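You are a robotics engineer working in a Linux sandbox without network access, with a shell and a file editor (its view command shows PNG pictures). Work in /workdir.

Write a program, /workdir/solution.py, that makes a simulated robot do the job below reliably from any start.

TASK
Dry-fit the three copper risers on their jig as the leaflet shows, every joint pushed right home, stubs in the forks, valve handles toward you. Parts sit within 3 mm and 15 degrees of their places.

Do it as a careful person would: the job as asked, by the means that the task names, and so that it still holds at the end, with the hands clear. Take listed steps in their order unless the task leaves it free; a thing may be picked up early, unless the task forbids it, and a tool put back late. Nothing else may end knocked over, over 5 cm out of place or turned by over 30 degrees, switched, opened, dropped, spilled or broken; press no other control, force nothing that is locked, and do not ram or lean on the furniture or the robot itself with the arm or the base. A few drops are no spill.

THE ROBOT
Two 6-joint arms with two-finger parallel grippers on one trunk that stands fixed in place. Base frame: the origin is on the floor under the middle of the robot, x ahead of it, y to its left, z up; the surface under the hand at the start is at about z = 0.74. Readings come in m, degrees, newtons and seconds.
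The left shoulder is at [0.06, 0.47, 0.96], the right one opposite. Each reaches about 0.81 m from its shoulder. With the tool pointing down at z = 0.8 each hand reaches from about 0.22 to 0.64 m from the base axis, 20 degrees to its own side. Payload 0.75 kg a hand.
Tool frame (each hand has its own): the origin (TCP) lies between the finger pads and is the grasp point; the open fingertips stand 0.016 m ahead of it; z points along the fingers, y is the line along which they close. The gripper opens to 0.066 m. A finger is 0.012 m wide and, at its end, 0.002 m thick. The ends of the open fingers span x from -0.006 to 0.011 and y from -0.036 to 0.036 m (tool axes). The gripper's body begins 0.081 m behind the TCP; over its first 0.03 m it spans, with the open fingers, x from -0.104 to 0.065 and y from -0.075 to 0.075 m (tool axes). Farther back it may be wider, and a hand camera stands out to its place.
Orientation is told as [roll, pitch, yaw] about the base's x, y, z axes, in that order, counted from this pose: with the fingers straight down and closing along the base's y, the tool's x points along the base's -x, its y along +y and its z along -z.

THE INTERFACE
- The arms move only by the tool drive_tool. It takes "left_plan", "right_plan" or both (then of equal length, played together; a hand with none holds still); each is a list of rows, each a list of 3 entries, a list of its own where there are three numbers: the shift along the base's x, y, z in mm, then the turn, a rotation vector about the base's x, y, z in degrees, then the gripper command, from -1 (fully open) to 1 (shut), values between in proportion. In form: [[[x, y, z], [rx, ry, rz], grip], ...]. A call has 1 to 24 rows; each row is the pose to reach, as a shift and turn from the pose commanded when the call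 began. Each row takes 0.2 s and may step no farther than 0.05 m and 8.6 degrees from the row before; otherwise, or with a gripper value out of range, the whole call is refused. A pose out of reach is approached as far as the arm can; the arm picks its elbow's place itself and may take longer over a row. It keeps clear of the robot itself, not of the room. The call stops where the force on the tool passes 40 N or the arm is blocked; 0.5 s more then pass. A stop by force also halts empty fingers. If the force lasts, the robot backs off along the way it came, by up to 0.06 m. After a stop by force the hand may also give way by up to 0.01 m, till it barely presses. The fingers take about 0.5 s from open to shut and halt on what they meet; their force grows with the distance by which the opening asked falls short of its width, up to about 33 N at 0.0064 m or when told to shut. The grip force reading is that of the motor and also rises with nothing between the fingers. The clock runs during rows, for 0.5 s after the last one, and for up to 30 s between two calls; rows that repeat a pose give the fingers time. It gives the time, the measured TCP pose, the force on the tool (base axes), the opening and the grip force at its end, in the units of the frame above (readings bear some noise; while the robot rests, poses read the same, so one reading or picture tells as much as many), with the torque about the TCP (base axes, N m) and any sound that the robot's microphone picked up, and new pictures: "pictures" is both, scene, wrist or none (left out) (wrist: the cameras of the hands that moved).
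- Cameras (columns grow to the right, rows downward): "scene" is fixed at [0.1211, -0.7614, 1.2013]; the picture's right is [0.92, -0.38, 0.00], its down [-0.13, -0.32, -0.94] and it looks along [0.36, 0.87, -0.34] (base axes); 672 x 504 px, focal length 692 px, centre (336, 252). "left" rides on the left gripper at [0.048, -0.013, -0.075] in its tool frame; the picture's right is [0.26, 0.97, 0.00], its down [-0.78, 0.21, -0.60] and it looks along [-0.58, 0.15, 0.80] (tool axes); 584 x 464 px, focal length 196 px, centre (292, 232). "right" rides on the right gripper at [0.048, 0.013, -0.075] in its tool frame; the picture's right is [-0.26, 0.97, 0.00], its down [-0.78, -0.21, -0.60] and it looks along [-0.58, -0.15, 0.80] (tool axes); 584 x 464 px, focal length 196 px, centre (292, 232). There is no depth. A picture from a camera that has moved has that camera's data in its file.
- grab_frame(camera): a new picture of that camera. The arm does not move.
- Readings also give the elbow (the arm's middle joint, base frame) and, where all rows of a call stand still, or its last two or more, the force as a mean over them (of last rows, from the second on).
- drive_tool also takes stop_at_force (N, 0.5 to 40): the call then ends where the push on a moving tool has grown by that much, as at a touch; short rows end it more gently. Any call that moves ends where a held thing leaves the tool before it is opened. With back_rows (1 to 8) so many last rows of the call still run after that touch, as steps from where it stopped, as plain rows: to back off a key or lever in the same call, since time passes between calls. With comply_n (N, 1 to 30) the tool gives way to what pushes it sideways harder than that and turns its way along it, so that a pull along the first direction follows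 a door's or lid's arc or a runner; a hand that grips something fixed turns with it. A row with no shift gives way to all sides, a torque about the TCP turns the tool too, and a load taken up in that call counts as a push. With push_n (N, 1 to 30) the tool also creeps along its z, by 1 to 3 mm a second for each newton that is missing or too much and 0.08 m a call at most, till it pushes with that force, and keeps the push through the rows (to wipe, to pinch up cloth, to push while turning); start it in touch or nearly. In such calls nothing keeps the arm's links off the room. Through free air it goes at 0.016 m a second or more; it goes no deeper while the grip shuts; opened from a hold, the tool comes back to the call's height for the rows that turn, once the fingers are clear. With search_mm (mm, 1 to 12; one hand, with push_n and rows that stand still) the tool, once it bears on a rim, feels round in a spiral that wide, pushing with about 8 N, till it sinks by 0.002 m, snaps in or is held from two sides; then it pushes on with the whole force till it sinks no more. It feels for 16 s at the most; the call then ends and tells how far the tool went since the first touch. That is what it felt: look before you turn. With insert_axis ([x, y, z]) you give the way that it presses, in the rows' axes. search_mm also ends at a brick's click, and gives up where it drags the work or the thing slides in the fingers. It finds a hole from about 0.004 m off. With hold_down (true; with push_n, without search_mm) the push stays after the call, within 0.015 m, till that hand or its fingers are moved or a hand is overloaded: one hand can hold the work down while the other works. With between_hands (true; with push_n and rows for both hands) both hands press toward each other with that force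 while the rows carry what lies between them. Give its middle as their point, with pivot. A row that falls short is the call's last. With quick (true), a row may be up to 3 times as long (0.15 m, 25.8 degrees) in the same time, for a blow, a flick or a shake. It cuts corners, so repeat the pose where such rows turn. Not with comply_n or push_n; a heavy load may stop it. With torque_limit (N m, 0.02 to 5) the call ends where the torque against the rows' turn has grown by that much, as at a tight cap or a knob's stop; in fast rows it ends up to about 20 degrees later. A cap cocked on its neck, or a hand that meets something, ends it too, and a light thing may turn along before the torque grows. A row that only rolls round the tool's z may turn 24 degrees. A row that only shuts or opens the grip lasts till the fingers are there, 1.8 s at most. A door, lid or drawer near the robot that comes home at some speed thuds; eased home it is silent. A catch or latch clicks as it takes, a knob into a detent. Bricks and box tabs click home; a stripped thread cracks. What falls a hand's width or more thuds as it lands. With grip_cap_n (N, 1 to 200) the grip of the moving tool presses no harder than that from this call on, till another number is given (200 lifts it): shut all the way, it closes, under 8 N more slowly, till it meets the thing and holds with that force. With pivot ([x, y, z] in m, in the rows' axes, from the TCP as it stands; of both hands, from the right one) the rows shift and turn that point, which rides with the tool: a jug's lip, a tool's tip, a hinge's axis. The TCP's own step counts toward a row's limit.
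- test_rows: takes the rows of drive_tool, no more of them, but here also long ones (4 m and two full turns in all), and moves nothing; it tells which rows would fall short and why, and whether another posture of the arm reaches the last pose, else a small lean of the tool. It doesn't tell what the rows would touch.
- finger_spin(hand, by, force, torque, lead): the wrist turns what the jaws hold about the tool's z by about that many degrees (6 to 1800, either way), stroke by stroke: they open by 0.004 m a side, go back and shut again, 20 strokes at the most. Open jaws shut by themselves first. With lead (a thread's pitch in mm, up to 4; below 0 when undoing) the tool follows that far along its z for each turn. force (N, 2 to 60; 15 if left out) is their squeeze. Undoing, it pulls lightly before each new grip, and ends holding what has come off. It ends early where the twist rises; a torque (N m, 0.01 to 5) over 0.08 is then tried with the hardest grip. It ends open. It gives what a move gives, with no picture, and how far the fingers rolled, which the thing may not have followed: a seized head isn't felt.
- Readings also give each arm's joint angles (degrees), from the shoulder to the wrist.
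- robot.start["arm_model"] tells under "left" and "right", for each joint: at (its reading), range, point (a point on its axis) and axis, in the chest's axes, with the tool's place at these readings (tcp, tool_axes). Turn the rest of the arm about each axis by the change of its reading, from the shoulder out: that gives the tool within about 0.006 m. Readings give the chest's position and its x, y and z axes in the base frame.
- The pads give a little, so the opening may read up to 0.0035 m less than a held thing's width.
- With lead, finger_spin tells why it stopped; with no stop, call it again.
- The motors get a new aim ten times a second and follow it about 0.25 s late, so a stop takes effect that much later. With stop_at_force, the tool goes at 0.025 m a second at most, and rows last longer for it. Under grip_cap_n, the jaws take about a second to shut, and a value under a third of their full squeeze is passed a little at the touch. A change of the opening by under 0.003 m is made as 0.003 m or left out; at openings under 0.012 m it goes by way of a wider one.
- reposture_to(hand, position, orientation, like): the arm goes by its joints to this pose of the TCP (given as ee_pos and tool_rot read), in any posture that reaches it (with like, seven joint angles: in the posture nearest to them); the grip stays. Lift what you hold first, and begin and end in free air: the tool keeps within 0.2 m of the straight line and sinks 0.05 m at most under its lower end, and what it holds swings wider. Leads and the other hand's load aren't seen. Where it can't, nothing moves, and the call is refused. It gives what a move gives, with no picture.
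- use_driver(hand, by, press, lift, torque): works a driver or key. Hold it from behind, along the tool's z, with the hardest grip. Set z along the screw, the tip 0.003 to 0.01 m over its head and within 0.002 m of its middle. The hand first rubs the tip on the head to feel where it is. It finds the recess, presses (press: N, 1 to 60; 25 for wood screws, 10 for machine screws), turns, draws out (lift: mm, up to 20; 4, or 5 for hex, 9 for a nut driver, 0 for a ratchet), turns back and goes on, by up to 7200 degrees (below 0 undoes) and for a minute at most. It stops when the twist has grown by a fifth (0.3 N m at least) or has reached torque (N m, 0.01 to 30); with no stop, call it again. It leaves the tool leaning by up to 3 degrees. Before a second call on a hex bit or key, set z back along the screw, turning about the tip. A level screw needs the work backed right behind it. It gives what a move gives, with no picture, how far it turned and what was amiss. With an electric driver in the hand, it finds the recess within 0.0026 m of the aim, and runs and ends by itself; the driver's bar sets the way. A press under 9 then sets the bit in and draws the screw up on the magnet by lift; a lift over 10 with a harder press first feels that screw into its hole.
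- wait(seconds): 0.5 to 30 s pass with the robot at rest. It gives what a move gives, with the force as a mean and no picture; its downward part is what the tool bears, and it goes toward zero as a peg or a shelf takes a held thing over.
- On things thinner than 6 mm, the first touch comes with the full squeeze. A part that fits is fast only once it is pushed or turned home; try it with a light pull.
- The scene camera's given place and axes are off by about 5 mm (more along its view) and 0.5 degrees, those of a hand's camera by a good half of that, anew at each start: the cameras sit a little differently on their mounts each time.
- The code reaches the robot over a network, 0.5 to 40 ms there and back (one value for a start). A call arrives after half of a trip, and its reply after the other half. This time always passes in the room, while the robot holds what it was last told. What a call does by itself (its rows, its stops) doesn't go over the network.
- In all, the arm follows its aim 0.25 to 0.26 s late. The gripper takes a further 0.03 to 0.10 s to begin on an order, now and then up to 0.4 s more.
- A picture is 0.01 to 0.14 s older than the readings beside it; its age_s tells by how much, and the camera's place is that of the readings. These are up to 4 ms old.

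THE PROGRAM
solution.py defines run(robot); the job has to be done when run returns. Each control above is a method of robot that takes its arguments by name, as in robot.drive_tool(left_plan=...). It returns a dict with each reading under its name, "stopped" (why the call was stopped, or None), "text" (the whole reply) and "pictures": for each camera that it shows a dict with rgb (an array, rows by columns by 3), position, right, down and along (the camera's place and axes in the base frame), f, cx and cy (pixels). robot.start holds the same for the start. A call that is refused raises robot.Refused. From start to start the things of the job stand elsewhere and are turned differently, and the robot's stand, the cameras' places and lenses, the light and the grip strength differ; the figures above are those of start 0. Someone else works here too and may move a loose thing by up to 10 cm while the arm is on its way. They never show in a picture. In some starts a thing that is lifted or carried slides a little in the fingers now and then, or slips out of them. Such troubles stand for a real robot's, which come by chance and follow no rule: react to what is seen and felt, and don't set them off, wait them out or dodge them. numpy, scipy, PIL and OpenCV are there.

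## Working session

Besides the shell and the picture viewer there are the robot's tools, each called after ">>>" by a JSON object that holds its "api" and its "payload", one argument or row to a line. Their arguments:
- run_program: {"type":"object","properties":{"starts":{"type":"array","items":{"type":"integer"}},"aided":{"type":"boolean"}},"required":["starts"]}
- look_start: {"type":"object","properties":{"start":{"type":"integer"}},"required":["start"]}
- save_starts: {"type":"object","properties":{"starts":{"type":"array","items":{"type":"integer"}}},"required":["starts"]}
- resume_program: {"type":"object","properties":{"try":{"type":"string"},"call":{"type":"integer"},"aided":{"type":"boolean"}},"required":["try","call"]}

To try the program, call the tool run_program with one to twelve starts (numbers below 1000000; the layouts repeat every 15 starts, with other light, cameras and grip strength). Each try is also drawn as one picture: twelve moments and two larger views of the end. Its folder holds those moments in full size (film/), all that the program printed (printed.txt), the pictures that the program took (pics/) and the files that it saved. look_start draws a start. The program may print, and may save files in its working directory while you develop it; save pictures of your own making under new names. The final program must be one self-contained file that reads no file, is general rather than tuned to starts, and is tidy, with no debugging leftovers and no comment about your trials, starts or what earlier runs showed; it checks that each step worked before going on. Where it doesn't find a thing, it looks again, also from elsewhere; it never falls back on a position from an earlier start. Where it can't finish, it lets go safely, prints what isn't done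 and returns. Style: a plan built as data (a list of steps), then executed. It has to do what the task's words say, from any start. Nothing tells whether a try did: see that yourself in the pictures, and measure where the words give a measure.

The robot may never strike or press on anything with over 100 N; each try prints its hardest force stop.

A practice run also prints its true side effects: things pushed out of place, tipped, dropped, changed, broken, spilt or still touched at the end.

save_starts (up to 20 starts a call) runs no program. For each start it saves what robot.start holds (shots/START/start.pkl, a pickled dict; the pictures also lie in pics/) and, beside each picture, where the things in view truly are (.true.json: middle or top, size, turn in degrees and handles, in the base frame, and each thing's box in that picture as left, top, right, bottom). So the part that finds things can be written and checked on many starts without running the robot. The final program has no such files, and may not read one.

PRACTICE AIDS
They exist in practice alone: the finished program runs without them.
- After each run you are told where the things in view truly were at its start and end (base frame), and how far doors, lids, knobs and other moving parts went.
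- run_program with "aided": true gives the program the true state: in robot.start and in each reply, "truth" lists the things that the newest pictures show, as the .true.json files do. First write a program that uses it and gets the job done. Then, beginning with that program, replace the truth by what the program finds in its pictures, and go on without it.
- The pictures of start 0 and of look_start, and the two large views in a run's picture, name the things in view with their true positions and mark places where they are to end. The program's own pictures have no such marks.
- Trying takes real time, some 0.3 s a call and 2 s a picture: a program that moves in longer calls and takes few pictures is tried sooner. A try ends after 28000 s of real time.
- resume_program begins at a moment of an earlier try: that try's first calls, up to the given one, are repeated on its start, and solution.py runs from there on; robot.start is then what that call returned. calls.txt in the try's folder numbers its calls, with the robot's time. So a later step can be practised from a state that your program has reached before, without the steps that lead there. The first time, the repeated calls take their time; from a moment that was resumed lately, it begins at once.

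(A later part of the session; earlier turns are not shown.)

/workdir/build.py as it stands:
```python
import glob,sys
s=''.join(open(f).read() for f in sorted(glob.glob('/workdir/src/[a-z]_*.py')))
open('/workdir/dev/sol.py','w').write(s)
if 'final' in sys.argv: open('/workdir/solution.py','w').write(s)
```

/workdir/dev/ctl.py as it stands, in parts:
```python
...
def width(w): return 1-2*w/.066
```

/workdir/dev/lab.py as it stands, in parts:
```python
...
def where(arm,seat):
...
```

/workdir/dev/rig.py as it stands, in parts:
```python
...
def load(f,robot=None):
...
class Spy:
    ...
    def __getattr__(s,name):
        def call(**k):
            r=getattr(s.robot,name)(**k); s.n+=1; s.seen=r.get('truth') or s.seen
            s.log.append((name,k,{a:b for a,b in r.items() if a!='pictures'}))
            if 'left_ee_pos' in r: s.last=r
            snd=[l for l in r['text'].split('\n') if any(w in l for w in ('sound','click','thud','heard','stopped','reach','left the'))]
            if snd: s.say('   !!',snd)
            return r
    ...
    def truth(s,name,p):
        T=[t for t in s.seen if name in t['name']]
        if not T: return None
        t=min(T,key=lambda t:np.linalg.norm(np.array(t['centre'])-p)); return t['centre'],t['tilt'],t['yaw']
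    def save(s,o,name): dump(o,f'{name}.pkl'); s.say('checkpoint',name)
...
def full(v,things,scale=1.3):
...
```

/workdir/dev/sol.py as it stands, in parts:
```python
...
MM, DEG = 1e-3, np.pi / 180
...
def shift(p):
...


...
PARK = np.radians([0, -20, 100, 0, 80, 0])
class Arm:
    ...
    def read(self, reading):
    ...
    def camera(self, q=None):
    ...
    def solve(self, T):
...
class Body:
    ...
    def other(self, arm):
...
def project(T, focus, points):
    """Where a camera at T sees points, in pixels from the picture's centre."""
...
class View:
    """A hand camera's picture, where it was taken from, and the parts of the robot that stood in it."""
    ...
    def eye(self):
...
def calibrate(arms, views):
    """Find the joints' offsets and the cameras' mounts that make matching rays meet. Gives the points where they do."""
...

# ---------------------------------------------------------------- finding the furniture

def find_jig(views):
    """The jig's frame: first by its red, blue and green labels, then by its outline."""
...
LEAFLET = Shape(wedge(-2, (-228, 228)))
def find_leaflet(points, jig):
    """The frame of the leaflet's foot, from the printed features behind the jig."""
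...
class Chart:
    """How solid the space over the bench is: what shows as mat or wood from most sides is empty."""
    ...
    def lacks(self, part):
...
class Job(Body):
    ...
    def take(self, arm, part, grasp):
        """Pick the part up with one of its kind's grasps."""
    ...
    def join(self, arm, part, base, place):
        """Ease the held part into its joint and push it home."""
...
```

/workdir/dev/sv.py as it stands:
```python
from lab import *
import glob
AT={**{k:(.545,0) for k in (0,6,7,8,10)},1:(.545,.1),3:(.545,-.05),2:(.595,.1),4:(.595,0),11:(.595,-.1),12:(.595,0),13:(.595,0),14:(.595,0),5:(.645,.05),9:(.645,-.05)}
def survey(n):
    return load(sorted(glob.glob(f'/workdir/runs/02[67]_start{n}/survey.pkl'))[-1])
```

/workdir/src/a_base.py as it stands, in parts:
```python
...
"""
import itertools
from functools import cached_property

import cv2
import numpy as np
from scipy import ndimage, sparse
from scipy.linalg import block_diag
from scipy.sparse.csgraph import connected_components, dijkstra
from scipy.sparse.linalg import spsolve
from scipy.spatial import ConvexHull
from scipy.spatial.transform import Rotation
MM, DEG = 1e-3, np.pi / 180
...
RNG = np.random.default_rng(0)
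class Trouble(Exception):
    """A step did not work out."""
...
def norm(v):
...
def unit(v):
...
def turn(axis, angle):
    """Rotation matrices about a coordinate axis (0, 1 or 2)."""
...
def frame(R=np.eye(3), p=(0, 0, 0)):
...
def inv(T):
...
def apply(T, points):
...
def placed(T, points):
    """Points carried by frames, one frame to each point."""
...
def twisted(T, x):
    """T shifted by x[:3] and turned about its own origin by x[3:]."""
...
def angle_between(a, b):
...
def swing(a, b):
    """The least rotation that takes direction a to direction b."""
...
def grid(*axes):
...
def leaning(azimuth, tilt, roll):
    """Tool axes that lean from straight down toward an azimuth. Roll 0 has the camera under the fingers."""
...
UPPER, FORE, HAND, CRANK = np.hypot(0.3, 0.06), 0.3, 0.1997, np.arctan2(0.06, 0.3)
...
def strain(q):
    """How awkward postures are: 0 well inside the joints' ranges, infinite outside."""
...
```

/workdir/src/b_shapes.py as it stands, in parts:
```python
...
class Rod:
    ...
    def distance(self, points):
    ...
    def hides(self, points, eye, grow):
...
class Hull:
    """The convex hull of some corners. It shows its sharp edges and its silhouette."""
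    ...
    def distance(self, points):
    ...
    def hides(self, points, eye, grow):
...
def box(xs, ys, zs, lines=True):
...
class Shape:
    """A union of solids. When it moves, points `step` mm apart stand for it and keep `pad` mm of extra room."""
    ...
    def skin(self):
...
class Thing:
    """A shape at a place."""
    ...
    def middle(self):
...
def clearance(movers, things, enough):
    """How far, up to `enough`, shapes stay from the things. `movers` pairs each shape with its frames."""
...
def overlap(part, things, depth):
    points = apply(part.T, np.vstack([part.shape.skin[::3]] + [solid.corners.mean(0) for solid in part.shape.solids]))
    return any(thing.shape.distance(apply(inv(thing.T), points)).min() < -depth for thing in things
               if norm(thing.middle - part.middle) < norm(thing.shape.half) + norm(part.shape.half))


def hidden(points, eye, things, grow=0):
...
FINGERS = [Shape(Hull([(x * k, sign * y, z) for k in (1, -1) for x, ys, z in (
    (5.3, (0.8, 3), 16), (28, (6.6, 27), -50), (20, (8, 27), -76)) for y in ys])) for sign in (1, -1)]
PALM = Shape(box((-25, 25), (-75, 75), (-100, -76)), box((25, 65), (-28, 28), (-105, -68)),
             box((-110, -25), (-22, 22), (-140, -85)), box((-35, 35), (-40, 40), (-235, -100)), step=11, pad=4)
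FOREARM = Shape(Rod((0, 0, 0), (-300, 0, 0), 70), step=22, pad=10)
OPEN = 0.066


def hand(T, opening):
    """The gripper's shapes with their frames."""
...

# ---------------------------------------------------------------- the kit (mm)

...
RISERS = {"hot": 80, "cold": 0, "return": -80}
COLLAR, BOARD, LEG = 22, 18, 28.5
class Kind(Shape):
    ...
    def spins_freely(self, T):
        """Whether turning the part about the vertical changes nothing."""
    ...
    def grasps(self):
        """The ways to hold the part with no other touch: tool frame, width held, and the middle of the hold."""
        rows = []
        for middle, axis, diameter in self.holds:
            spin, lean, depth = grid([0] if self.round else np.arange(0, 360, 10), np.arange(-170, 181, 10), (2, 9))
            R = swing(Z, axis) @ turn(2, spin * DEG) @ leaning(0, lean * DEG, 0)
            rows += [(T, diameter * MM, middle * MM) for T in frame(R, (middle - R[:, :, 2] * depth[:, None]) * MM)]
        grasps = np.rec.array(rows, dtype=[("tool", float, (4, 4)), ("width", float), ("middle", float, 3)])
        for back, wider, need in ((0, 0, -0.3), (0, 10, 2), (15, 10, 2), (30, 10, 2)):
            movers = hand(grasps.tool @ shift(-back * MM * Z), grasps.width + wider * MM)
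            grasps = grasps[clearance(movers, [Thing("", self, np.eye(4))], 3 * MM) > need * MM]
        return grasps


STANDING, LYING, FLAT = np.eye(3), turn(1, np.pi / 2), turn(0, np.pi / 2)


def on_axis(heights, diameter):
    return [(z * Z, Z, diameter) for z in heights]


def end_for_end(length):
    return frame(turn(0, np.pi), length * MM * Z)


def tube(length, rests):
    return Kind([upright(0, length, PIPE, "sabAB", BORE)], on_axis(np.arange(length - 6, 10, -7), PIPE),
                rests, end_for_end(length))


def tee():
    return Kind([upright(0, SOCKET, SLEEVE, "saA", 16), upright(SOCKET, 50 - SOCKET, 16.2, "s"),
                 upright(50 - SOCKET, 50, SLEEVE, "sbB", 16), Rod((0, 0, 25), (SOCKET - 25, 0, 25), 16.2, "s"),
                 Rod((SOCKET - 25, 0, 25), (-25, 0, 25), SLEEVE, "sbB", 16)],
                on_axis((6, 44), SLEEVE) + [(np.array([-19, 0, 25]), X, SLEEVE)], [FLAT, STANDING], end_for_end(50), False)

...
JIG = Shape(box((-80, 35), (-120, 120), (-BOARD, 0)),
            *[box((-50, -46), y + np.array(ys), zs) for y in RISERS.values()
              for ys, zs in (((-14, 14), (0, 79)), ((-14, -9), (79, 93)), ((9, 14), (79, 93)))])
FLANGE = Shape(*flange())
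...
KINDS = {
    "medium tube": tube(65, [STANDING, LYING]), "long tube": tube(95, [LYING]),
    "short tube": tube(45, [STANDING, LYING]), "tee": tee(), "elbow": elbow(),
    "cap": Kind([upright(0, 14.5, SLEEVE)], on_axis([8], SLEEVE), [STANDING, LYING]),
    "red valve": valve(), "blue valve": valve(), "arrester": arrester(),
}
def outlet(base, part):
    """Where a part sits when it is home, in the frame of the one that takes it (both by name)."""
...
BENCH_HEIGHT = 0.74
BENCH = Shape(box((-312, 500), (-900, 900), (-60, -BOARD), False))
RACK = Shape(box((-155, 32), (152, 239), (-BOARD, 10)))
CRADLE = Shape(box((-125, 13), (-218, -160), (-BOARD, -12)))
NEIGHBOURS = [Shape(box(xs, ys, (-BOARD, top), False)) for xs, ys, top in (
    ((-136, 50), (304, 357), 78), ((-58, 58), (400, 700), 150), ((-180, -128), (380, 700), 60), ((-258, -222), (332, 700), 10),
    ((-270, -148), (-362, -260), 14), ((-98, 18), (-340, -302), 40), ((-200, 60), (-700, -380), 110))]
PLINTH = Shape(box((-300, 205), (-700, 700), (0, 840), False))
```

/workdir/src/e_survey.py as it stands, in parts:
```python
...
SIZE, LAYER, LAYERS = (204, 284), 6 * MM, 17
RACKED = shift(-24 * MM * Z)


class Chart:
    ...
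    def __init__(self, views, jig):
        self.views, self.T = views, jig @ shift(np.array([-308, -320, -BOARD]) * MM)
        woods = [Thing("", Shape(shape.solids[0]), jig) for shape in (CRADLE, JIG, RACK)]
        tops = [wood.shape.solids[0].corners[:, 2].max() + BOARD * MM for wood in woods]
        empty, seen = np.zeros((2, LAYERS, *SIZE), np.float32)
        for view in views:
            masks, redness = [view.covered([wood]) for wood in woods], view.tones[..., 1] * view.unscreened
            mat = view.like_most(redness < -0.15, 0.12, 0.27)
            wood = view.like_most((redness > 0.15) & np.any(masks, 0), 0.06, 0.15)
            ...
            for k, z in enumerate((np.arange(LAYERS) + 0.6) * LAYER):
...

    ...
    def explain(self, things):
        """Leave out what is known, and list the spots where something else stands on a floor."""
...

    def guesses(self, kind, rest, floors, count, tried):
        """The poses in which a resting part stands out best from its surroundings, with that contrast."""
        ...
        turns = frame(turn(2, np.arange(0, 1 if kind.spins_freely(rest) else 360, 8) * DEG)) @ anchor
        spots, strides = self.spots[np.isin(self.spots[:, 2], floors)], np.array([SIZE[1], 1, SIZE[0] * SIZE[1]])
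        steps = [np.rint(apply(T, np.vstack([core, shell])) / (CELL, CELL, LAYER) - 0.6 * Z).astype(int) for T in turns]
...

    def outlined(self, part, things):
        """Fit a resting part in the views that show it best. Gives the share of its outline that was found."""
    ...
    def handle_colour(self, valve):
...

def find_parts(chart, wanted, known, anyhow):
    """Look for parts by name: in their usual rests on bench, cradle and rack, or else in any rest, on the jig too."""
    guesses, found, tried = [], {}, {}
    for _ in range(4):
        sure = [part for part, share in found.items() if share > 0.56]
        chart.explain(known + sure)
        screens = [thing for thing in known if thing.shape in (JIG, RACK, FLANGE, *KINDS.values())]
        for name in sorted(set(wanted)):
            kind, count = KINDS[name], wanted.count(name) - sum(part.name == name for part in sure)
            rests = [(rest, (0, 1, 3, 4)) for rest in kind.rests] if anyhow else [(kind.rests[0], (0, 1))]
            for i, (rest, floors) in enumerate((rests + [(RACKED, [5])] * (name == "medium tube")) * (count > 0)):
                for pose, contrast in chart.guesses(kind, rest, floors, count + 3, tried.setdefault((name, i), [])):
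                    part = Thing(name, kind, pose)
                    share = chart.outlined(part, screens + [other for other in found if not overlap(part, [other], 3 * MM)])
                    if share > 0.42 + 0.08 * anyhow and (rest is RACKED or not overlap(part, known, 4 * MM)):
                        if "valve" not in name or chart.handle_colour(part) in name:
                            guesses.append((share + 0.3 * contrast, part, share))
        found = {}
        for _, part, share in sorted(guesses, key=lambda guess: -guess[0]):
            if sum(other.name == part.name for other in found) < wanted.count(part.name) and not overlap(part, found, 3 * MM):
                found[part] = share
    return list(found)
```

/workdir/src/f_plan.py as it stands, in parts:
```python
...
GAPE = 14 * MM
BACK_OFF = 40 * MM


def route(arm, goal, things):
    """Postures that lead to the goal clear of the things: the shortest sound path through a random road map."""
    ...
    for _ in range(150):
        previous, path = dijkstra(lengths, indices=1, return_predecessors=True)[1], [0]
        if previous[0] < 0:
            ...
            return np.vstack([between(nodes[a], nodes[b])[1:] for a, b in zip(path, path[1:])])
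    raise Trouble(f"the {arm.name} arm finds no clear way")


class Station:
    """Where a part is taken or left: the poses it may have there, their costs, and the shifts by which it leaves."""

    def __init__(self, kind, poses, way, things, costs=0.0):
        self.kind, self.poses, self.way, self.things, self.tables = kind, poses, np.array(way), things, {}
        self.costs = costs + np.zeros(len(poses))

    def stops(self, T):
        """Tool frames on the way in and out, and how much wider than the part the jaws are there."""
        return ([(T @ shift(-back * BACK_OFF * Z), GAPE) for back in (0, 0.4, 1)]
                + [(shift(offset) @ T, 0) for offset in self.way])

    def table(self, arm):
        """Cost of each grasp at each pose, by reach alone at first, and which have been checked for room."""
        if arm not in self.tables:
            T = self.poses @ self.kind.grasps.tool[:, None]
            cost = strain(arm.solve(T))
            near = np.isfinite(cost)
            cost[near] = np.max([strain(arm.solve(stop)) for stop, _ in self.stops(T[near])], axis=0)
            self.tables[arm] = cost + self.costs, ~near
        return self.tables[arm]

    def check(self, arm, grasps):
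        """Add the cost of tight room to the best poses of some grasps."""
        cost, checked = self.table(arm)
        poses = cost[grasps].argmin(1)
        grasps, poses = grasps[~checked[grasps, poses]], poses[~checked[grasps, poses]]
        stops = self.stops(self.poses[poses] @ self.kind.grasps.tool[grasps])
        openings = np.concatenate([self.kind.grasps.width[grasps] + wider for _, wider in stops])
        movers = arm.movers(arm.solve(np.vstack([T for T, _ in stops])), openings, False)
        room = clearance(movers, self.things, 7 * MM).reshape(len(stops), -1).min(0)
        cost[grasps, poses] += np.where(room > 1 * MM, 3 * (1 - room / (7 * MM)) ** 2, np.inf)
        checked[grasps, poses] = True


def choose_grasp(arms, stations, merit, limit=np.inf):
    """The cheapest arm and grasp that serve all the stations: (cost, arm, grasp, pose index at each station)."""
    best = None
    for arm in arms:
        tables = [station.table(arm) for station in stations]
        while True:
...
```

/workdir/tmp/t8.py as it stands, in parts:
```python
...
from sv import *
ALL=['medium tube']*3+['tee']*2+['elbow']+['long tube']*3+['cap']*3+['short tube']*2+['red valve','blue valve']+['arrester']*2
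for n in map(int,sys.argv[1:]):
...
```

View /workdir/tmp/m.png

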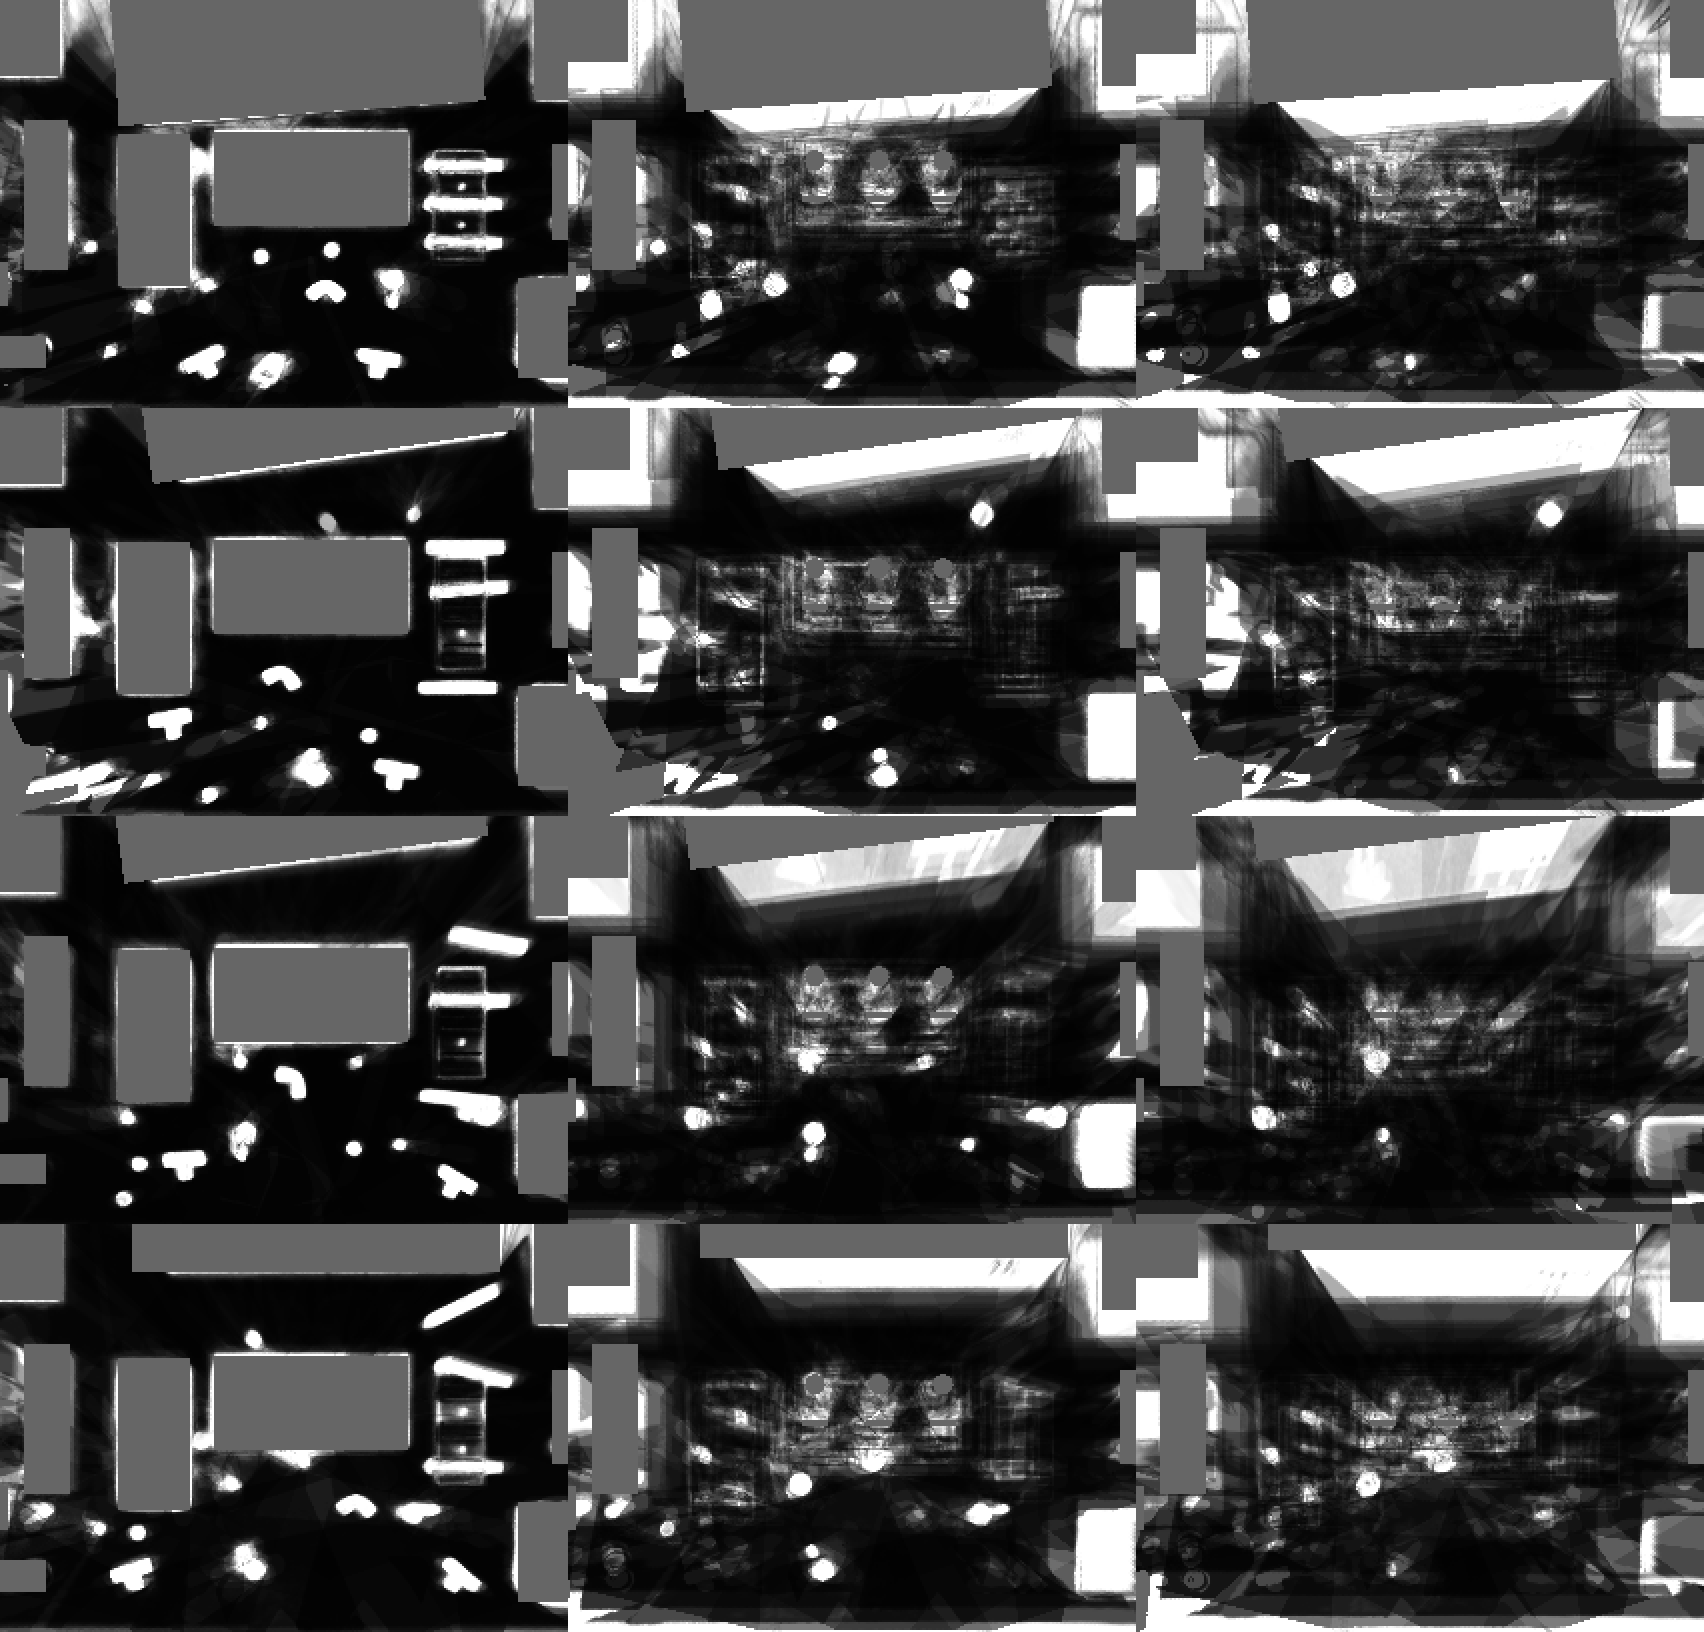

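```bash
cd /workdir && python3 - <<'E'
s=open('src/e_survey.py').read()
s=s.replace('''RACKED = shift(-24 * MM * Z)
''','''RACK_HOLES = shift(np.array([(x, y, 5.5) for x in (171, 219, 267, 315) for y in (492, 538)]) * MM)
''')
s=s.replace('''RACK_HOLES = shift(np.array([(x, y, 5.5) for x in (171, 219, 267, 315) for y in (492, 538)]) * MM)
''','')
s=s.replace('''self.views, self.T = views, jig @''','''self.views, self.holes, self.T = views, jig @ RACK_HOLES, jig @''')
a=s.index('def find_parts')
s=s[:a]+'''def find_parts(chart, wanted, known, anyhow):
    """Look for parts by name: in their usual rests on the bench or in their holders, or else in any rest, on the jig too."""
    guesses, found, tried = [], {}, {}
    screens = [thing for thing in known if thing.shape in (JIG, RACK, FLANGE, *KINDS.values())]
    for effort in (3, 4, 6, 9):
        sure = [part for part, share in found.items() if share > 0.54]
        chart.explain(known + sure)
        for name in sorted(set(wanted)):
            kind, count = KINDS[name], wanted.count(name) - sum(part.name == name for part in sure)
            poses = [(hole, 0.7) for hole in chart.holes if name == "medium tube" and effort < 5]
            for i, rest in enumerate(kind.rests if anyhow else kind.rests[:name != "medium tube"]):
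                if count:
                    poses += chart.guesses(kind, rest, 4 if anyhow else 1, count + effort, tried.setdefault((name, i), []))
            for pose, contrast in poses:
                part = Thing(name, kind, pose)
                share = chart.outlined(part, screens + [other for other in found if not overlap(part, [other], 3 * MM)])
                if share > 0.42 + 0.08 * anyhow and not overlap(part, [t for t in known if t.shape is not RACK], 4 * MM):
                    if "valve" not in name or chart.handle_colour(part) in name:
                        guesses.append((share + 0.3 * contrast, part, share))
        found = {}
        for _, part, share in sorted(guesses, key=lambda guess: -guess[0]):
            if sum(other.name == part.name for other in found) < wanted.count(part.name) and not overlap(part, found, 3 * MM):
                found[part] = share
    return list(found)
'''
s=s.replace('def guesses(self, kind, rest, floors, count, tried):','def guesses(self, kind, rest, highest, count, tried):').replace('np.isin(self.spots[:, 2], floors)','self.spots[:, 2] <= highest')
s=s.replace('''if share > 0.42 + 0.08 * anyhow and not overlap(part, [t for t in known if t.shape is not RACK], 4 * MM):''','''solid = [thing for thing in known if thing.shape is not RACK or name != "medium tube"]
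                if share > 0.42 + 0.08 * anyhow and not overlap(part, solid, 4 * MM):''')
open('src/e_survey.py','w').write(s)
s=open('src/b_shapes.py').read()
s=s.replace('''CRADLE = Shape''','''RACK_HOLES = shift(np.array([(x, y, -12.5) for x in (-137, -89, -41, 7) for y in (172, 218)]) * MM)
CRADLE = Shape''').replace('part.shape.skin[::3]]','part.shape.skin]')
open('src/b_shapes.py','w').write(s)
E
python3 build.py
export OMP_NUM_THREADS=1 OPENBLAS_NUM_THREADS=1; python3 tmp/t8.py 0 1 2 3 4 5 6 7 > tmp/o1.txt 2>&1 & python3 tmp/t8.py 8 9 10 11 12 13 14 > tmp/o2.txt 2>&1; wait; cat tmp/o1.txt tmp/o2.txt
```

```text
0 18 8s ['+arrester[-203, 255, 23]', 'short tube off 4.0 53', 'short tube off 3.7 109'] missed []
1 17 16s ['+arrester[69, -129, 23]', 'medium tube off 2.8 90'] missed []
2 18 6s ['tee off 2.7 1', 'medium tube off 3.1 90', '+blue valve[-253, 79, 5]', '+arrester[73, 78, 21]'] missed []
3 18 19s ['+arrester[-186, 325, 22]', 'short tube off 3.1 177', '+blue valve[-141, 119, 6]'] missed []
4 18 20s ['+blue valve[-183, 92, 7]', 'short tube off 4.0 41', '+arrester[-82, 133, 22]'] missed []
5 18 19s ['cap off 2.9 143', '+arrester[69, 195, 22]', 'short tube off 2.6 154', 'short tube off 3.8 16', '+blue valve[-249, -27, 6]'] missed []
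6 18 8s ['+arrester[-156, 130, 23]'] missed []
7 18 18s ['+blue valve[-223, 76, 5]', '+arrester[-96, 8, 22]'] missed []
8 18 12s ['+arrester[-204, -74, 23]', '+blue valve[-241, 53, 6]'] missed []
9 18 14s ['+arrester[-177, 230, 23]', '+blue valve[-205, 83, 6]'] missed []
10 18 12s ['+blue valve[-250, 19, 7]', '+arrester[-135, 117, 23]'] missed []
11 18 19s ['+blue valve[-259, 55, 7]', '+arrester[-94, 72, 22]'] missed []
12 18 22s ['+arrester[-285, 117, 23]', '+blue valve[-261, 52, 6]'] missed []
13 18 19s ['+arrester[-182, 154, 23]', '+blue valve[-243, 76, 7]'] missed []
14 18 7s ['+arrester[-237, 43, 24]', '+blue valve[-174, 102, 6]'] missed []
```

```bash
cd /workdir
python3 - <<'E'
s=open('src/b_shapes.py').read()
s=s.replace('''np.arange(-170, 181, 10), (2, 9))''','''np.arange(-170, 181, 10), (2, 8, 12))''')
s=s.replace('''[0] if self.round else np.arange(0, 360, 10)''','''[0] if self.round else np.arange(0, 360, 15)''')
s=s.replace('''        return grasps


STANDING''','''        return grasps

    @cached_property
    def carrying(self):
        """What each grasp costs for carrying: a shallow hold, a hold far from the middle."""
        grasps = self.grasps
        return (norm(grasps.middle - grasps.tool[:, :3, 3]) / (14 * MM)) ** 2 + norm(grasps.middle - self.middle) / (60 * MM)

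    @cached_property
    def joining(self):
        """What each grasp costs at a joint: also a long lever, and a poor view of the joint from the hand's camera."""
        grasps = self.grasps
        eyes = placed(grasps.tool, EYE)
        toward = unit(eyes * (1, 1, 0) + 1e-6)
        probes = np.stack([(10 * np.cos(a) * toward + 10 * np.sin(a) * np.cross(Z, toward) + z * Z) * MM
                           for a in (-1.3, 0, 1.3) for z in (3, -5)], 1)
        local = placed(inv(grasps.tool)[:, None], probes)
        unseen = (hidden(local, EYE, fingers(np.median(grasps.width)), 2 * MM) | (angle_between(local - EYE, GAZE) > 47 * DEG)
                  | self.hides(np.eye(4), probes, eyes[:, None], -1.5 * MM))
        return (self.carrying + norm(grasps.middle) / (18 * MM) + 4 * grasps.tool[:, 2, 1] ** 2
                + 4 * unseen.mean(1) + 3 * unit(eyes)[:, 2] ** 4)


STANDING''')
s=s.replace('''OPEN = 0.066
''','''OPEN = 0.066
EYE, GAZE = np.array([48, 0, -75]) * MM, np.array([-0.59, 0, 0.81])
''')
s=s.replace('''# ---------------------------------------------------------------- the kit''','''def fingers(opening):
    return [Thing("finger", shape, T) for shape, T in hand(np.eye(4), opening)[1:]]


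def lowest(T, opening):
    """The height of the gripper's lowest corner."""
    palm, finger = np.vstack([s.corners for s in PALM.solids]), np.vstack([f.solids[0].corners for f in FINGERS])
    return T[:, 2, 3] + np.minimum((palm @ T[:, 2, :3].T).min(0) - 2 * PALM.pad,
                                   (finger @ T[:, 2, :3].T).min(0) - np.abs(T[:, 2, 1]) * opening / 2)


# ---------------------------------------------------------------- the kit''')
open('src/b_shapes.py','w').write(s)

s=open('src/a_base.py').read()
s=s.replace('import itertools\n','import itertools\nfrom collections import Counter, namedtuple\n').replace('from scipy import ndimage, sparse\n','').replace('connected_components, dijkstra','dijkstra').replace('from scipy.sparse.linalg import spsolve\n','')
open('src/a_base.py','w').write(s)

s=open('src/f_plan.py').read()
a=s.index('class Station')
s=s[:a]+'''class Station:
    """Where a part is taken or left: the poses it may have there, and the shifts by which it comes and goes.

    A pose may cost something, and may have a skew: the jaws then shut askew and swing the part round the hold.
    `fixed` things must not be touched; `movable` ones can be cleared away first, at a price.
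    """

    def __init__(self, kind, poses, way, bench, fixed, movable, costs=0.0, skews=0.0):
        self.kind, self.poses, self.way, self.bench, self.fixed, self.movable = kind, poses, way, bench, fixed, movable
        self.costs, self.skews, self.tables = costs + np.zeros(len(poses)), skews + np.zeros(len(poses)), {}

    def tools(self, grasps, poses):
        """Tool frames and the jaws' openings, for pairs of grasp and pose numbers."""
        grasps, skews, poses = self.kind.grasps[grasps], self.skews[poses], self.poses[poses]
        T = poses @ grasps.tool
        if skews.any():
            holds = placed(poses, grasps.middle)
            T = frame(turn(2, skews), holds) @ shift(-holds) @ T
        return T, grasps.width + GAPE + 40 * MM * np.abs(skews)

    def stops(self, grasps, poses):
        """The same on the whole way in and out."""
        T, openings = self.tools(grasps, poses)
        return (np.vstack([T @ shift(-back * BACK_OFF * Z) for back in (0, 0.4, 1)] + [shift(offset) @ T for offset in self.way]),
                np.concatenate([openings] * 3 + [self.kind.grasps.width[grasps]] * len(self.way)))

    @cached_property
    def pairs(self):
        """The pairs of grasp and pose that keep the hand off the bench, their tool frames and their costs."""
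        upward = self.kind.grasps.tool[:, :3, 2] @ self.poses[:, 2, :3].T
        grasps, poses = np.nonzero(upward < 0.35)
        T, openings = self.tools(grasps, poses)
        height = lowest(inv(self.bench) @ T, openings)
        keep = height > 1 * MM
        return grasps[keep], poses[keep], T[keep], (self.costs[poses] + np.clip(1 - height / (5 * MM), 0, 1) ** 2)[keep]

    def table(self, arm):
        """Cost of each grasp at each pose, by reach alone at first, and which have been checked for room."""
        if arm not in self.tables:
            grasps, poses, T, costs = self.pairs
            near = norm(T[:, :3, 3] - HAND * T[:, :3, 2] - arm.shoulder) < UPPER + FORE
            cost = np.full((len(self.kind.grasps), len(self.poses)), np.inf)
            cost[grasps[near], poses[near]] = costs[near] + strain(arm.solve(T[near]))
            self.tables[arm] = cost, np.zeros(cost.shape, bool)
        return self.tables[arm]

    def check(self, arm, grasps):
        """Add the cost of the way and of tight room to the best poses of some grasps."""
        cost, checked = self.table(arm)
        grasps, poses = np.repeat(grasps, min(3, len(self.poses))), np.argsort(cost[grasps], 1)[:, :3].ravel()
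        fresh = ~checked[grasps, poses] & np.isfinite(cost[grasps, poses])
        grasps, poses = grasps[fresh], poses[fresh]
        if fresh.any():
            T, openings = self.stops(grasps, poses)
            q = arm.solve(T)
            strains, movers = strain(q).reshape(-1, len(grasps)), arm.movers(np.nan_to_num(q), openings, False)
            cost[grasps, poses] += strains.max(0) - strains[0] + 6 * np.clip(np.nan_to_num(
                np.ptp(q.reshape(-1, len(grasps), 6), axis=0).max(1)) - 35 * DEG, 0, None)
            for things, price in ((self.fixed, np.inf), (self.movable, CLEARING)):
                room = clearance(movers, things, 7 * MM).reshape(-1, len(grasps)).min(0)
                cost[grasps, poses] += np.where(room > 1 * MM, 3 * (1 - room / (7 * MM)) ** 2, price)
            checked[grasps, poses] = True


class Visit:
    """A hand's call at a station: the part's pose, the tool's frame, the jaws' opening, and what is in the way."""

    def __init__(self, station, arm, grasp, pose):
        pair = np.array([grasp]), np.array([pose])
        (self.tool,), (self.opening,) = station.tools(*pair)
        T, openings = station.stops(*pair)
        movers = arm.movers(arm.solve(T), openings, False)
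        self.pose, self.way = station.poses[pose], station.way
        self.blockers = [thing for thing in station.movable if clearance(movers, [thing], 2 * MM).min() <= 1 * MM]


Move = namedtuple("Move", "cost arm grasp visits")


def bound(arms, stations, merit):
    return min((merit + sum(station.table(arm)[0].min(1) for station in stations)).min() for arm in arms)


def choose_grasp(arms, stations, merit, limit=np.inf):
    """The cheapest arm and grasp that serve all the stations, if cheaper than the limit."""
    best = None
    for arm in sorted(arms, key=lambda arm: bound([arm], stations, merit)):
        tables = [station.table(arm) for station in stations]
        while True:
            total = merit + sum(cost.min(1) for cost, _ in tables)
            order = np.argsort(total)[:min(16, (total < limit).sum())]
            if not len(order):
                break
            grasp = order[0]
            poses = [cost[grasp].argmin() for cost, _ in tables]
            unchecked = [station for station, (_, checked), pose in zip(stations, tables, poses) if not checked[grasp, pose]]
            if not unchecked:
                visits = [Visit(station, arm, grasp, pose) for station, pose in zip(stations, poses)]
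                limit, best = total[grasp], Move(total[grasp], arm, stations[0].kind.grasps[grasp], visits)
                break
            unchecked[0].check(arm, order)
    return best


def viewpoints(arm, probes, things, screens, taste, distances, count=30000):
    """Postures from which the camera sees the probes well, the best first. `taste` prices the directions toward the eye."""
    spot, lens = probes.mean(0), twisted(arm.lens, arm.mount)
    way, far = unit(RNG.normal(size=(count, 3))), RNG.uniform(*distances, count)
    eyes = spot + way * far[:, None]
    R = leaning(*RNG.uniform((-180, 0, -180), (180, 105, 180), (count, 3)).T * DEG)
    sight = lens[:3, :3] @ unit(np.c_[RNG.uniform(-0.8, 0.8, count), RNG.uniform(-0.8, 0.2, count), np.ones(count)]).T
    R = swing((R @ sight.T[..., None])[..., 0], -way) @ R
    T = frame(R, eyes - R @ lens[:3, 3])
    q = arm.solve(T)
    cost = strain(q) + taste(way) + (far / distances[0]) ** 2 + 0.15 * norm(np.nan_to_num(q) - arm.q)
    order, found = np.argsort(cost)[:np.isfinite(cost).sum()], []
    for batch in np.array_split(order[:2400], 16):
        if not len(batch) or len(found) > 3 and cost[batch[0]] > min(found)[0]:
            break
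        room = clearance(arm.movers(q[batch], arm.width), things, 25 * MM)
        batch, room = batch[room > 10 * MM], room[room > 10 * MM]
        local = placed(inv(T[batch])[:, None], probes)
        unseen = (hidden(probes + 0 * local, eyes[batch, None], screens) | hidden(local, lens[:3, 3], fingers(arm.width), 3 * MM)
                  | (np.abs(project(lens, 1, local)) > (1.3, 1.05)).any(-1))
        found += zip(cost[batch] + 8 * unseen.mean(1) + (1 - room / (25 * MM)) ** 2, batch)
    return [q[i] for _, i in sorted(found)[:4]]
'''
s=s.replace('''BACK_OFF = 40 * MM
''','''BACK_OFF = 40 * MM
CLEARING, DETOUR = 9, 4
''')
open('src/f_plan.py','w').write(s)
E
cat > src/g_job.py <<'E'


# ---------------------------------------------------------------- the plan

Step = namedtuple("Step", "part riser base")

PLAN = [
    Step("medium tube", "cold", "flange"), Step("medium tube", "hot", "flange"), Step("medium tube", "return", "flange"),
    Step("tee", "cold", "medium tube"), Step("tee", "hot", "medium tube"), Step("elbow", "return", "medium tube"),
    Step("long tube", "cold", "tee"), Step("long tube", "hot", "tee"), Step("long tube", "return", "elbow"),
    Step("cap", "cold", "long tube"), Step("cap", "hot", "long tube"), Step("cap", "return", "long tube"),
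    Step("short tube", "cold", "tee"), Step("short tube", "hot", "tee"),
    Step("blue valve", "cold", "short tube"), Step("red valve", "hot", "short tube"),
    Step("arrester", "cold", "blue valve"), Step("arrester", "hot", "red valve"),
]

# First views of the left hand (x, y, z in cm; azimuth, tilt, roll in degrees); the right hand mirrors them.
SURVEY = [(34, 18, 93, -30, 5, 0), (45, 27, 93, 20, 30, -60), (42, 14, 93, 5, 55, 0), (36, -2, 93, -20, 40, -40),
          (52, 8, 94, -15, 58, -150), (54, 22, 94, 10, 50, -160), (43, 2, 93, -55, 35, 120), (33, 8, 93, -50, 15, 90),
          (50, 8, 93, -85, 60, 0), (44, 0, 96, -75, 80, -20)]
# Stretches of the bench to look over, from the jig (mm), and the room that things not yet seen may take.
ZONES = [(-230, 290), (-210, 150), (-70, 140), (-40, 270), (70, 220), (60, 50), (40, -170), (-200, -170), (-190, 0)]
UNSEEN = Shape(box((200, 900), (-900, 900), (700, 860), False),
               Hull([(x, y, z) for x, z in ((560, 740), (900, 740), (900, 1100), (770, 1100)) for y in (-900, 900)], False))
CLUTTER = Shape(box((-312, 200), (-400, 400), (-BOARD, 66), False))


def is_level(T):
    return abs(T[2, 2]) < 0.5


def ring(radius, z=0):
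    return turn(2, np.arange(6) * np.pi / 3)[:, :, 0] * radius + z * Z


# ---------------------------------------------------------------- knowing the bench

class Surveyor(Body):
    """Keeps the map: the fixtures, the loose parts, and the mounted ones with their places, by riser and name."""

    def __init__(self, robot):
        super().__init__(robot)
        self.fixtures, self.loose, self.mounted, self.places = [Thing("bench", UNSEEN, np.eye(4))], [], {}, {}

    def things(self, *but):
        return [thing for thing in [*self.fixtures, *self.mounted.values(), *self.loose] if thing not in but]

    def go(self, arm, *goals):
        """Move to the first of these postures to which there is a clear way."""
        for q in goals * 3:
            path = route(arm, q, self.things(arm.held) + self.other(arm).things())
            if path is not None:
                return self.move({arm: path})
        raise Trouble(f"the {arm.name} arm finds no clear way")

    def park(self, *arms):
        for arm in arms:
            if np.abs(arm.q - PARK).max() > 5 * DEG:
                self.go(arm, PARK)

    def look(self, arm):
        return View(self.robot.grab_frame(camera=arm.name)["pictures"][arm.name], arm, self.other(arm))

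    def photograph(self):
        self.move({arm: PARK for arm in self.arms})
        views = []
        for arm in self.arms:
            for x, y, z, azimuth, tilt, roll in SURVEY:
                R = leaning(-arm.sign * azimuth * DEG, tilt * DEG, -arm.sign * roll * DEG)
                self.go(arm, arm.solve(frame(R, np.array([x, -arm.sign * y, z]) / 100)))
                views.append(self.look(arm))
            self.park(arm)
        return views

    def furnish(self, jig, points):
        self.jig, self.bench = Thing("jig", JIG, jig), jig @ shift(-BOARD * MM * Z)
        self.fixtures = [Thing("bench", BENCH, jig), self.jig, Thing("plinth", PLINTH, np.eye(4)),
                         Thing("leaflet", LEAFLET, find_leaflet(points, jig))]
        self.fixtures += [Thing("furniture", shape, jig) for shape in (RACK, CRADLE, *NEIGHBOURS)]
        for riser, y in RISERS.items():
            self.places[riser, "flange"] = jig @ shift(y * MM * Y)
            self.mounted[riser, "flange"] = Thing("flange", FLANGE, self.places[riser, "flange"])
        for part, riser, base in PLAN:
            self.places[riser, part] = self.places[riser, base] @ outlet(base, part)
        self.landmarks = [self.jig, *self.mounted.values()]

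    def missing(self):
        have = Counter(thing.name for thing in self.things())
        return list((Counter(step.part for step in PLAN) - have).elements())

    def scout(self, spots, slant):
        """Look down on spots of the bench, each from a direction taken by chance."""
        views, clutter = [], Thing("clutter", CLUTTER, self.jig.T)
        self.fixtures.append(clutter)
        for spot in spots:
            arm, wish = self.left if spot[1] > 0 else self.right, unit(Z + slant * ring(1)[RNG.integers(6)])
            try:
                self.park(self.other(arm))
                self.go(arm, *viewpoints(arm, spot + ring(70 * MM), self.things(), self.things(clutter),
                                         lambda way: 8 * (1 - way @ wish), (0.16, 0.25)))
                views.append(self.look(arm))
            except Trouble:
                continue
        self.fixtures.remove(clutter)
        return views

    def search(self, views=(), near=None):
        """Find the missing parts: near a spot, if there is one to suspect, then all over the bench."""
        views, zones = list(views), apply(self.bench, np.c_[ZONES, np.full(len(ZONES), 10)] * MM)
        rounds = [(zones, 0.2, near is not None), (zones, 0.7, near is not None), (zones, 0.7, True)]
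        if near is not None:
            rounds[1] = rounds[0]
            rounds[0] = (np.r_[near[:2], BENCH_HEIGHT + 10 * MM] + ring(50 * MM)[[0, 2, 3, 5]], 0.5, True)
        for spots, slant, anyhow in rounds:
            views += self.scout(spots, slant)
            chart = Chart(views, self.jig.T)
            self.loose = [part for part in self.loose if not chart.lacks(part)]
            self.loose += find_parts(chart, self.missing(), self.things(), anyhow)
            if not self.missing():
                break
        self.park(*self.arms)

    def survey(self):
        views = self.photograph()
        points = calibrate(self.arms, views)
        self.furnish(find_jig(views), points)
        self.search(views)


# ---------------------------------------------------------------- choosing what to do

class Planner(Surveyor):
    """Finds grasps, and places on the bench to change them."""

    def station(self, part, poses, way, built, **options):
        fixed = self.fixtures[1:] + [thing for thing in built or self.mounted.values() if thing is not part]
        return Station(part.shape, poses, way, self.bench, fixed, [thing for thing in self.loose if thing is not part], **options)

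    def resting(self, part, T, built=None, skews=(0,)):
        """The station of a part that rests at T."""
        kind, spins = part.shape, np.zeros(1)
        poses = T @ kind.likenesses
        if kind.spins_freely(T):
            spins, skews = np.arange(0, 360, 10) * DEG, (0,)
        elif kind.round:
            spins = np.radians([-10, 0, 10, 170, 180, 190])
            poses = poses @ frame(turn(2, np.arctan2(poses[:, 2, 1], poses[:, 2, 0])))
        poses = (poses[:, None] @ frame(turn(2, spins))).reshape(-1, 4, 4)
        poses, skews = np.tile(poses, (len(skews), 1, 1)), np.repeat(skews, len(poses)) * DEG
        return self.station(part, poses, [15 * MM * Z, 45 * MM * Z], built, skews=skews, costs=7 * np.abs(skews))

    def source(self, part, built=None):
        """The station of a loose part. A lying tube may be taken askew where it has room to swing."""
        skews, others = [0], self.things(part)
        for skew in (-30, -15, 15, 30) if "tube" in part.name else ():
            swung = Thing("", part.shape, frame(turn(2, 0.6 * skew * DEG), part.middle + 2 * MM * Z) @ shift(-part.middle) @ part.T)
            skews += [skew] * (not overlap(swung, others, 2 * MM))
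        return self.resting(part, part.T, built, skews)

    def target(self, part, step, built=None):
        """The station at a step's joint. A stub comes down into its fork, and the jaws close level on what lies level."""
        place = self.places[step.riser, step.part]
        poses = place @ frame(turn(2, np.arange(0, 360, 6) * DEG if part.shape.round else np.zeros(1)))
        axis, up = place[:3, 2] * MM, self.bench[:3, 2] * MM
        if not is_level(place):
            return self.station(part, poses, [-axis, 14 * axis, 28 * axis], built)
        way = [-6 * axis, 17 * axis, 18 * axis + 24 * up if step.part == "long tube" else 28 * axis]
        return self.station(part, poses, way, built, costs=(20 if step.part == "long tube" else 3) * poses[:, 2, 1] ** 2)

    def built_before(self, step):
        """The flanges and the parts that are to be in place before a step."""
        return self.landmarks[1:] + [Thing(name, KINDS[name], self.places[riser, name]) for name, riser, _ in PLAN[:PLAN.index(step)]]

    def free_spots(self, part):
        """Roomy spots in front of the jig: one to the left, one in the middle and one to the right."""
        x, y = grid(np.arange(-270, -140, 10), np.arange(-220, 290, 10))
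        spots = apply(self.bench, np.c_[x, y, 0 * x] * MM)
        room = np.min([thing.shape.distance(apply(inv(thing.T), spots + 5 * MM * Z)) for thing in self.things(part)[1:]], 0)
        merit = np.minimum(room, norm(part.shape.half) + 45 * MM) - 0.1 * np.abs(spots[:, 0] - 0.38)
        sides = np.digitize(spots[:, 1], (-0.06, 0.08)) + 9 * (room < norm(part.shape.half) + 8 * MM)
        return [spots[sides == side][merit[sides == side].argmax()] for side in range(3) if side in sides]

    def staging(self, part, step, limit=np.inf):
        """The best move that sets a part down where it can be taken for its step, or failing that, anywhere."""
        kind, built = part.shape, self.built_before(step)
        source, target = self.source(part), self.target(part, step, built)
        rests = kind.rests[:2 if abs(part.T[2, 2]) < 0.9 or part.name == "tee" else 1]
        stages = [self.resting(part, frame(self.bench[:3, :3] @ turn(2, yaw * DEG), spot) @ rest, built)
                  for spot in self.free_spots(part) for rest in rests
                  for yaw in range(0, 1 if kind.spins_freely(rest) else 180 if "tube" in part.name else 360, 20)]
        onward, best = [(target, kind.joining)] + [(None, 0)] * (limit == np.inf), None
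        if not choose_grasp(self.arms, [source], kind.carrying, limit):
            return None
        for goal, merit in onward:
            bounds = [bound(self.arms, [source, stage], kind.carrying) + (goal and bound(self.arms, [stage, goal], merit) or 0)
                      for stage in stages]
            for i in np.argsort(bounds)[:12]:
                if bounds[i] < limit:
                    second = choose_grasp(self.arms, [stages[i], goal], merit, limit) if goal else Move(20, None, None, None)
                    first = second and choose_grasp(self.arms, [source, stages[i]], kind.carrying, limit - second.cost)
                    if first:
                        best = first._replace(cost=first.cost + second.cost)
                        limit = best.cost
            if best:
                return best
        return None

    def next_move(self, step):
        """The part to take for a step, the move, and whether that move goes to the joint."""
        parts = [part for part in self.loose if part.name == step.part]
        if not parts:
            raise Trouble(f"no {step.part} is to be found")
        target, best, limit = self.target(parts[0], step), None, np.inf
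        for part in parts:
            target = self.target(part, step) if self.crowds_jig(part) or self.crowds_jig(parts[0]) else target
            move = choose_grasp(self.arms, [self.source(part), target], part.shape.joining, limit)
            if move:
                best, limit = (part, move, True), move.cost
        ideal = choose_grasp(self.arms, [target], parts[0].shape.joining)
        if not ideal:
            raise Trouble(f"no hand can reach the {step.riser} riser with a {step.part}")
        for part in parts:
            move = limit - DETOUR > ideal.cost + 1.5 and self.staging(part, step, limit - DETOUR)
            if move:
                best, limit = (part, move, False), move.cost + DETOUR
        if not best:
            raise Trouble(f"no hand can take a {step.part}")
        return best

    def crowds_jig(self, part):
        x, y, _ = apply(inv(self.jig.T), part.middle)
        return x > -0.14 and abs(y) < 0.3

    def last_use(self, part):
        return [step for step in PLAN if step.part == part.name][-1]

    def shut_in(self, part):
        """Whether the risers will make a part much harder to take by the time it is needed."""
        now, later = (choose_grasp(self.arms, [self.source(part, built)], part.shape.carrying)
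                      for built in (None, self.built_before(self.last_use(part))))
        return bool(now) and (not later or later.cost > now.cost + 2)
E
python3 - <<'E'
s=open('/workdir/src/f_plan.py').read()
s=s.replace('''    raise Trouble(f"the {arm.name} arm finds no clear way")
''','''    return None
''')
open('/workdir/src/f_plan.py','w').write(s)
E
python3 build.py
cat > dev/ghost.py <<'E'
from rig import *
def worldn(n):
    "a planner with the parts found in layout n"
    j0,V,P,T=load(f'/workdir/tmp/sv{n}.pkl'); w=load(f'/workdir/tmp/w{n}.pkl')
    j=Job.__new__(Job); j.arms=w.arms; j.left,j.right=w.arms; j.mounted={}; j.places={}; j.furnish(w.jig.T,P); j.loose=w.parts
    if n==1:
        k=KINDS['blue valve']; j.loose.append(Thing('blue valve',k,j.bench@frame(turn(2,1.),(-.264,.27,0))@k.rests[0]))
    return j
def rel(j,p): return (apply(inv(j.jig.T),p)/MM).round().astype(int).tolist()
def tool(T):
    z=T[:3,2]; az=np.arctan2(z[1],z[0]); tilt=np.arccos(-z[2]); R=leaning(az,tilt,0).T@T[:3,:3]
    return f"az{az/DEG:.0f}/t{tilt/DEG:.0f}/r{np.arctan2(R[1,0],R[0,0])/DEG:.0f}"
def told(j,part,m):
    g=m.grasp
    return f"{part.name}@{rel(j,part.middle)[:2]} {m.arm.name[0].upper()} c{m.cost:.1f} hold{(g.middle/MM).round().astype(int).tolist()} d{norm(g.middle-g.tool[:3,3])/MM:.0f} "+' > '.join(tool(v.tool) for v in m.visits)+''.join(f' BLOCK {b.name}' for v in m.visits for b in v.blockers)
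E
cat >> src/g_job.py <<'E'


class Job(Planner):
    pass
E
python3 build.py
cat > tmp/p1.py <<'E'
import sys; sys.path.insert(0,'/workdir/dev')
from ghost import *
t=time.time()
for k,v in KINDS.items(): print(k,len(v.grasps),v.joining.min().round(1),end='; ')
print(time.time()-t)
for n in map(int,sys.argv[1:]):
    j=worldn(n); print('layout',n,j.jig.T[:2,3]); j.loose,loose=[],j.loose
    for step in PLAN:
        t=time.time(); part=next(p for p in loose if p.name==step.part)
        m=choose_grasp(j.arms,[j.target(part,step,j.built_before(step))],part.shape.joining)
        print('  ',step.riser,m and told(j,part,m),m and (m.arm.solve(m.visits[0].tool)/DEG).round(),f'{time.time()-t:.1f}s')
E
python3 tmp/p1.py 6 9
```

```text
Still running in the background as job /tmp/bash_jobs.1000/61a45eb54b19 (pid 4825).
```

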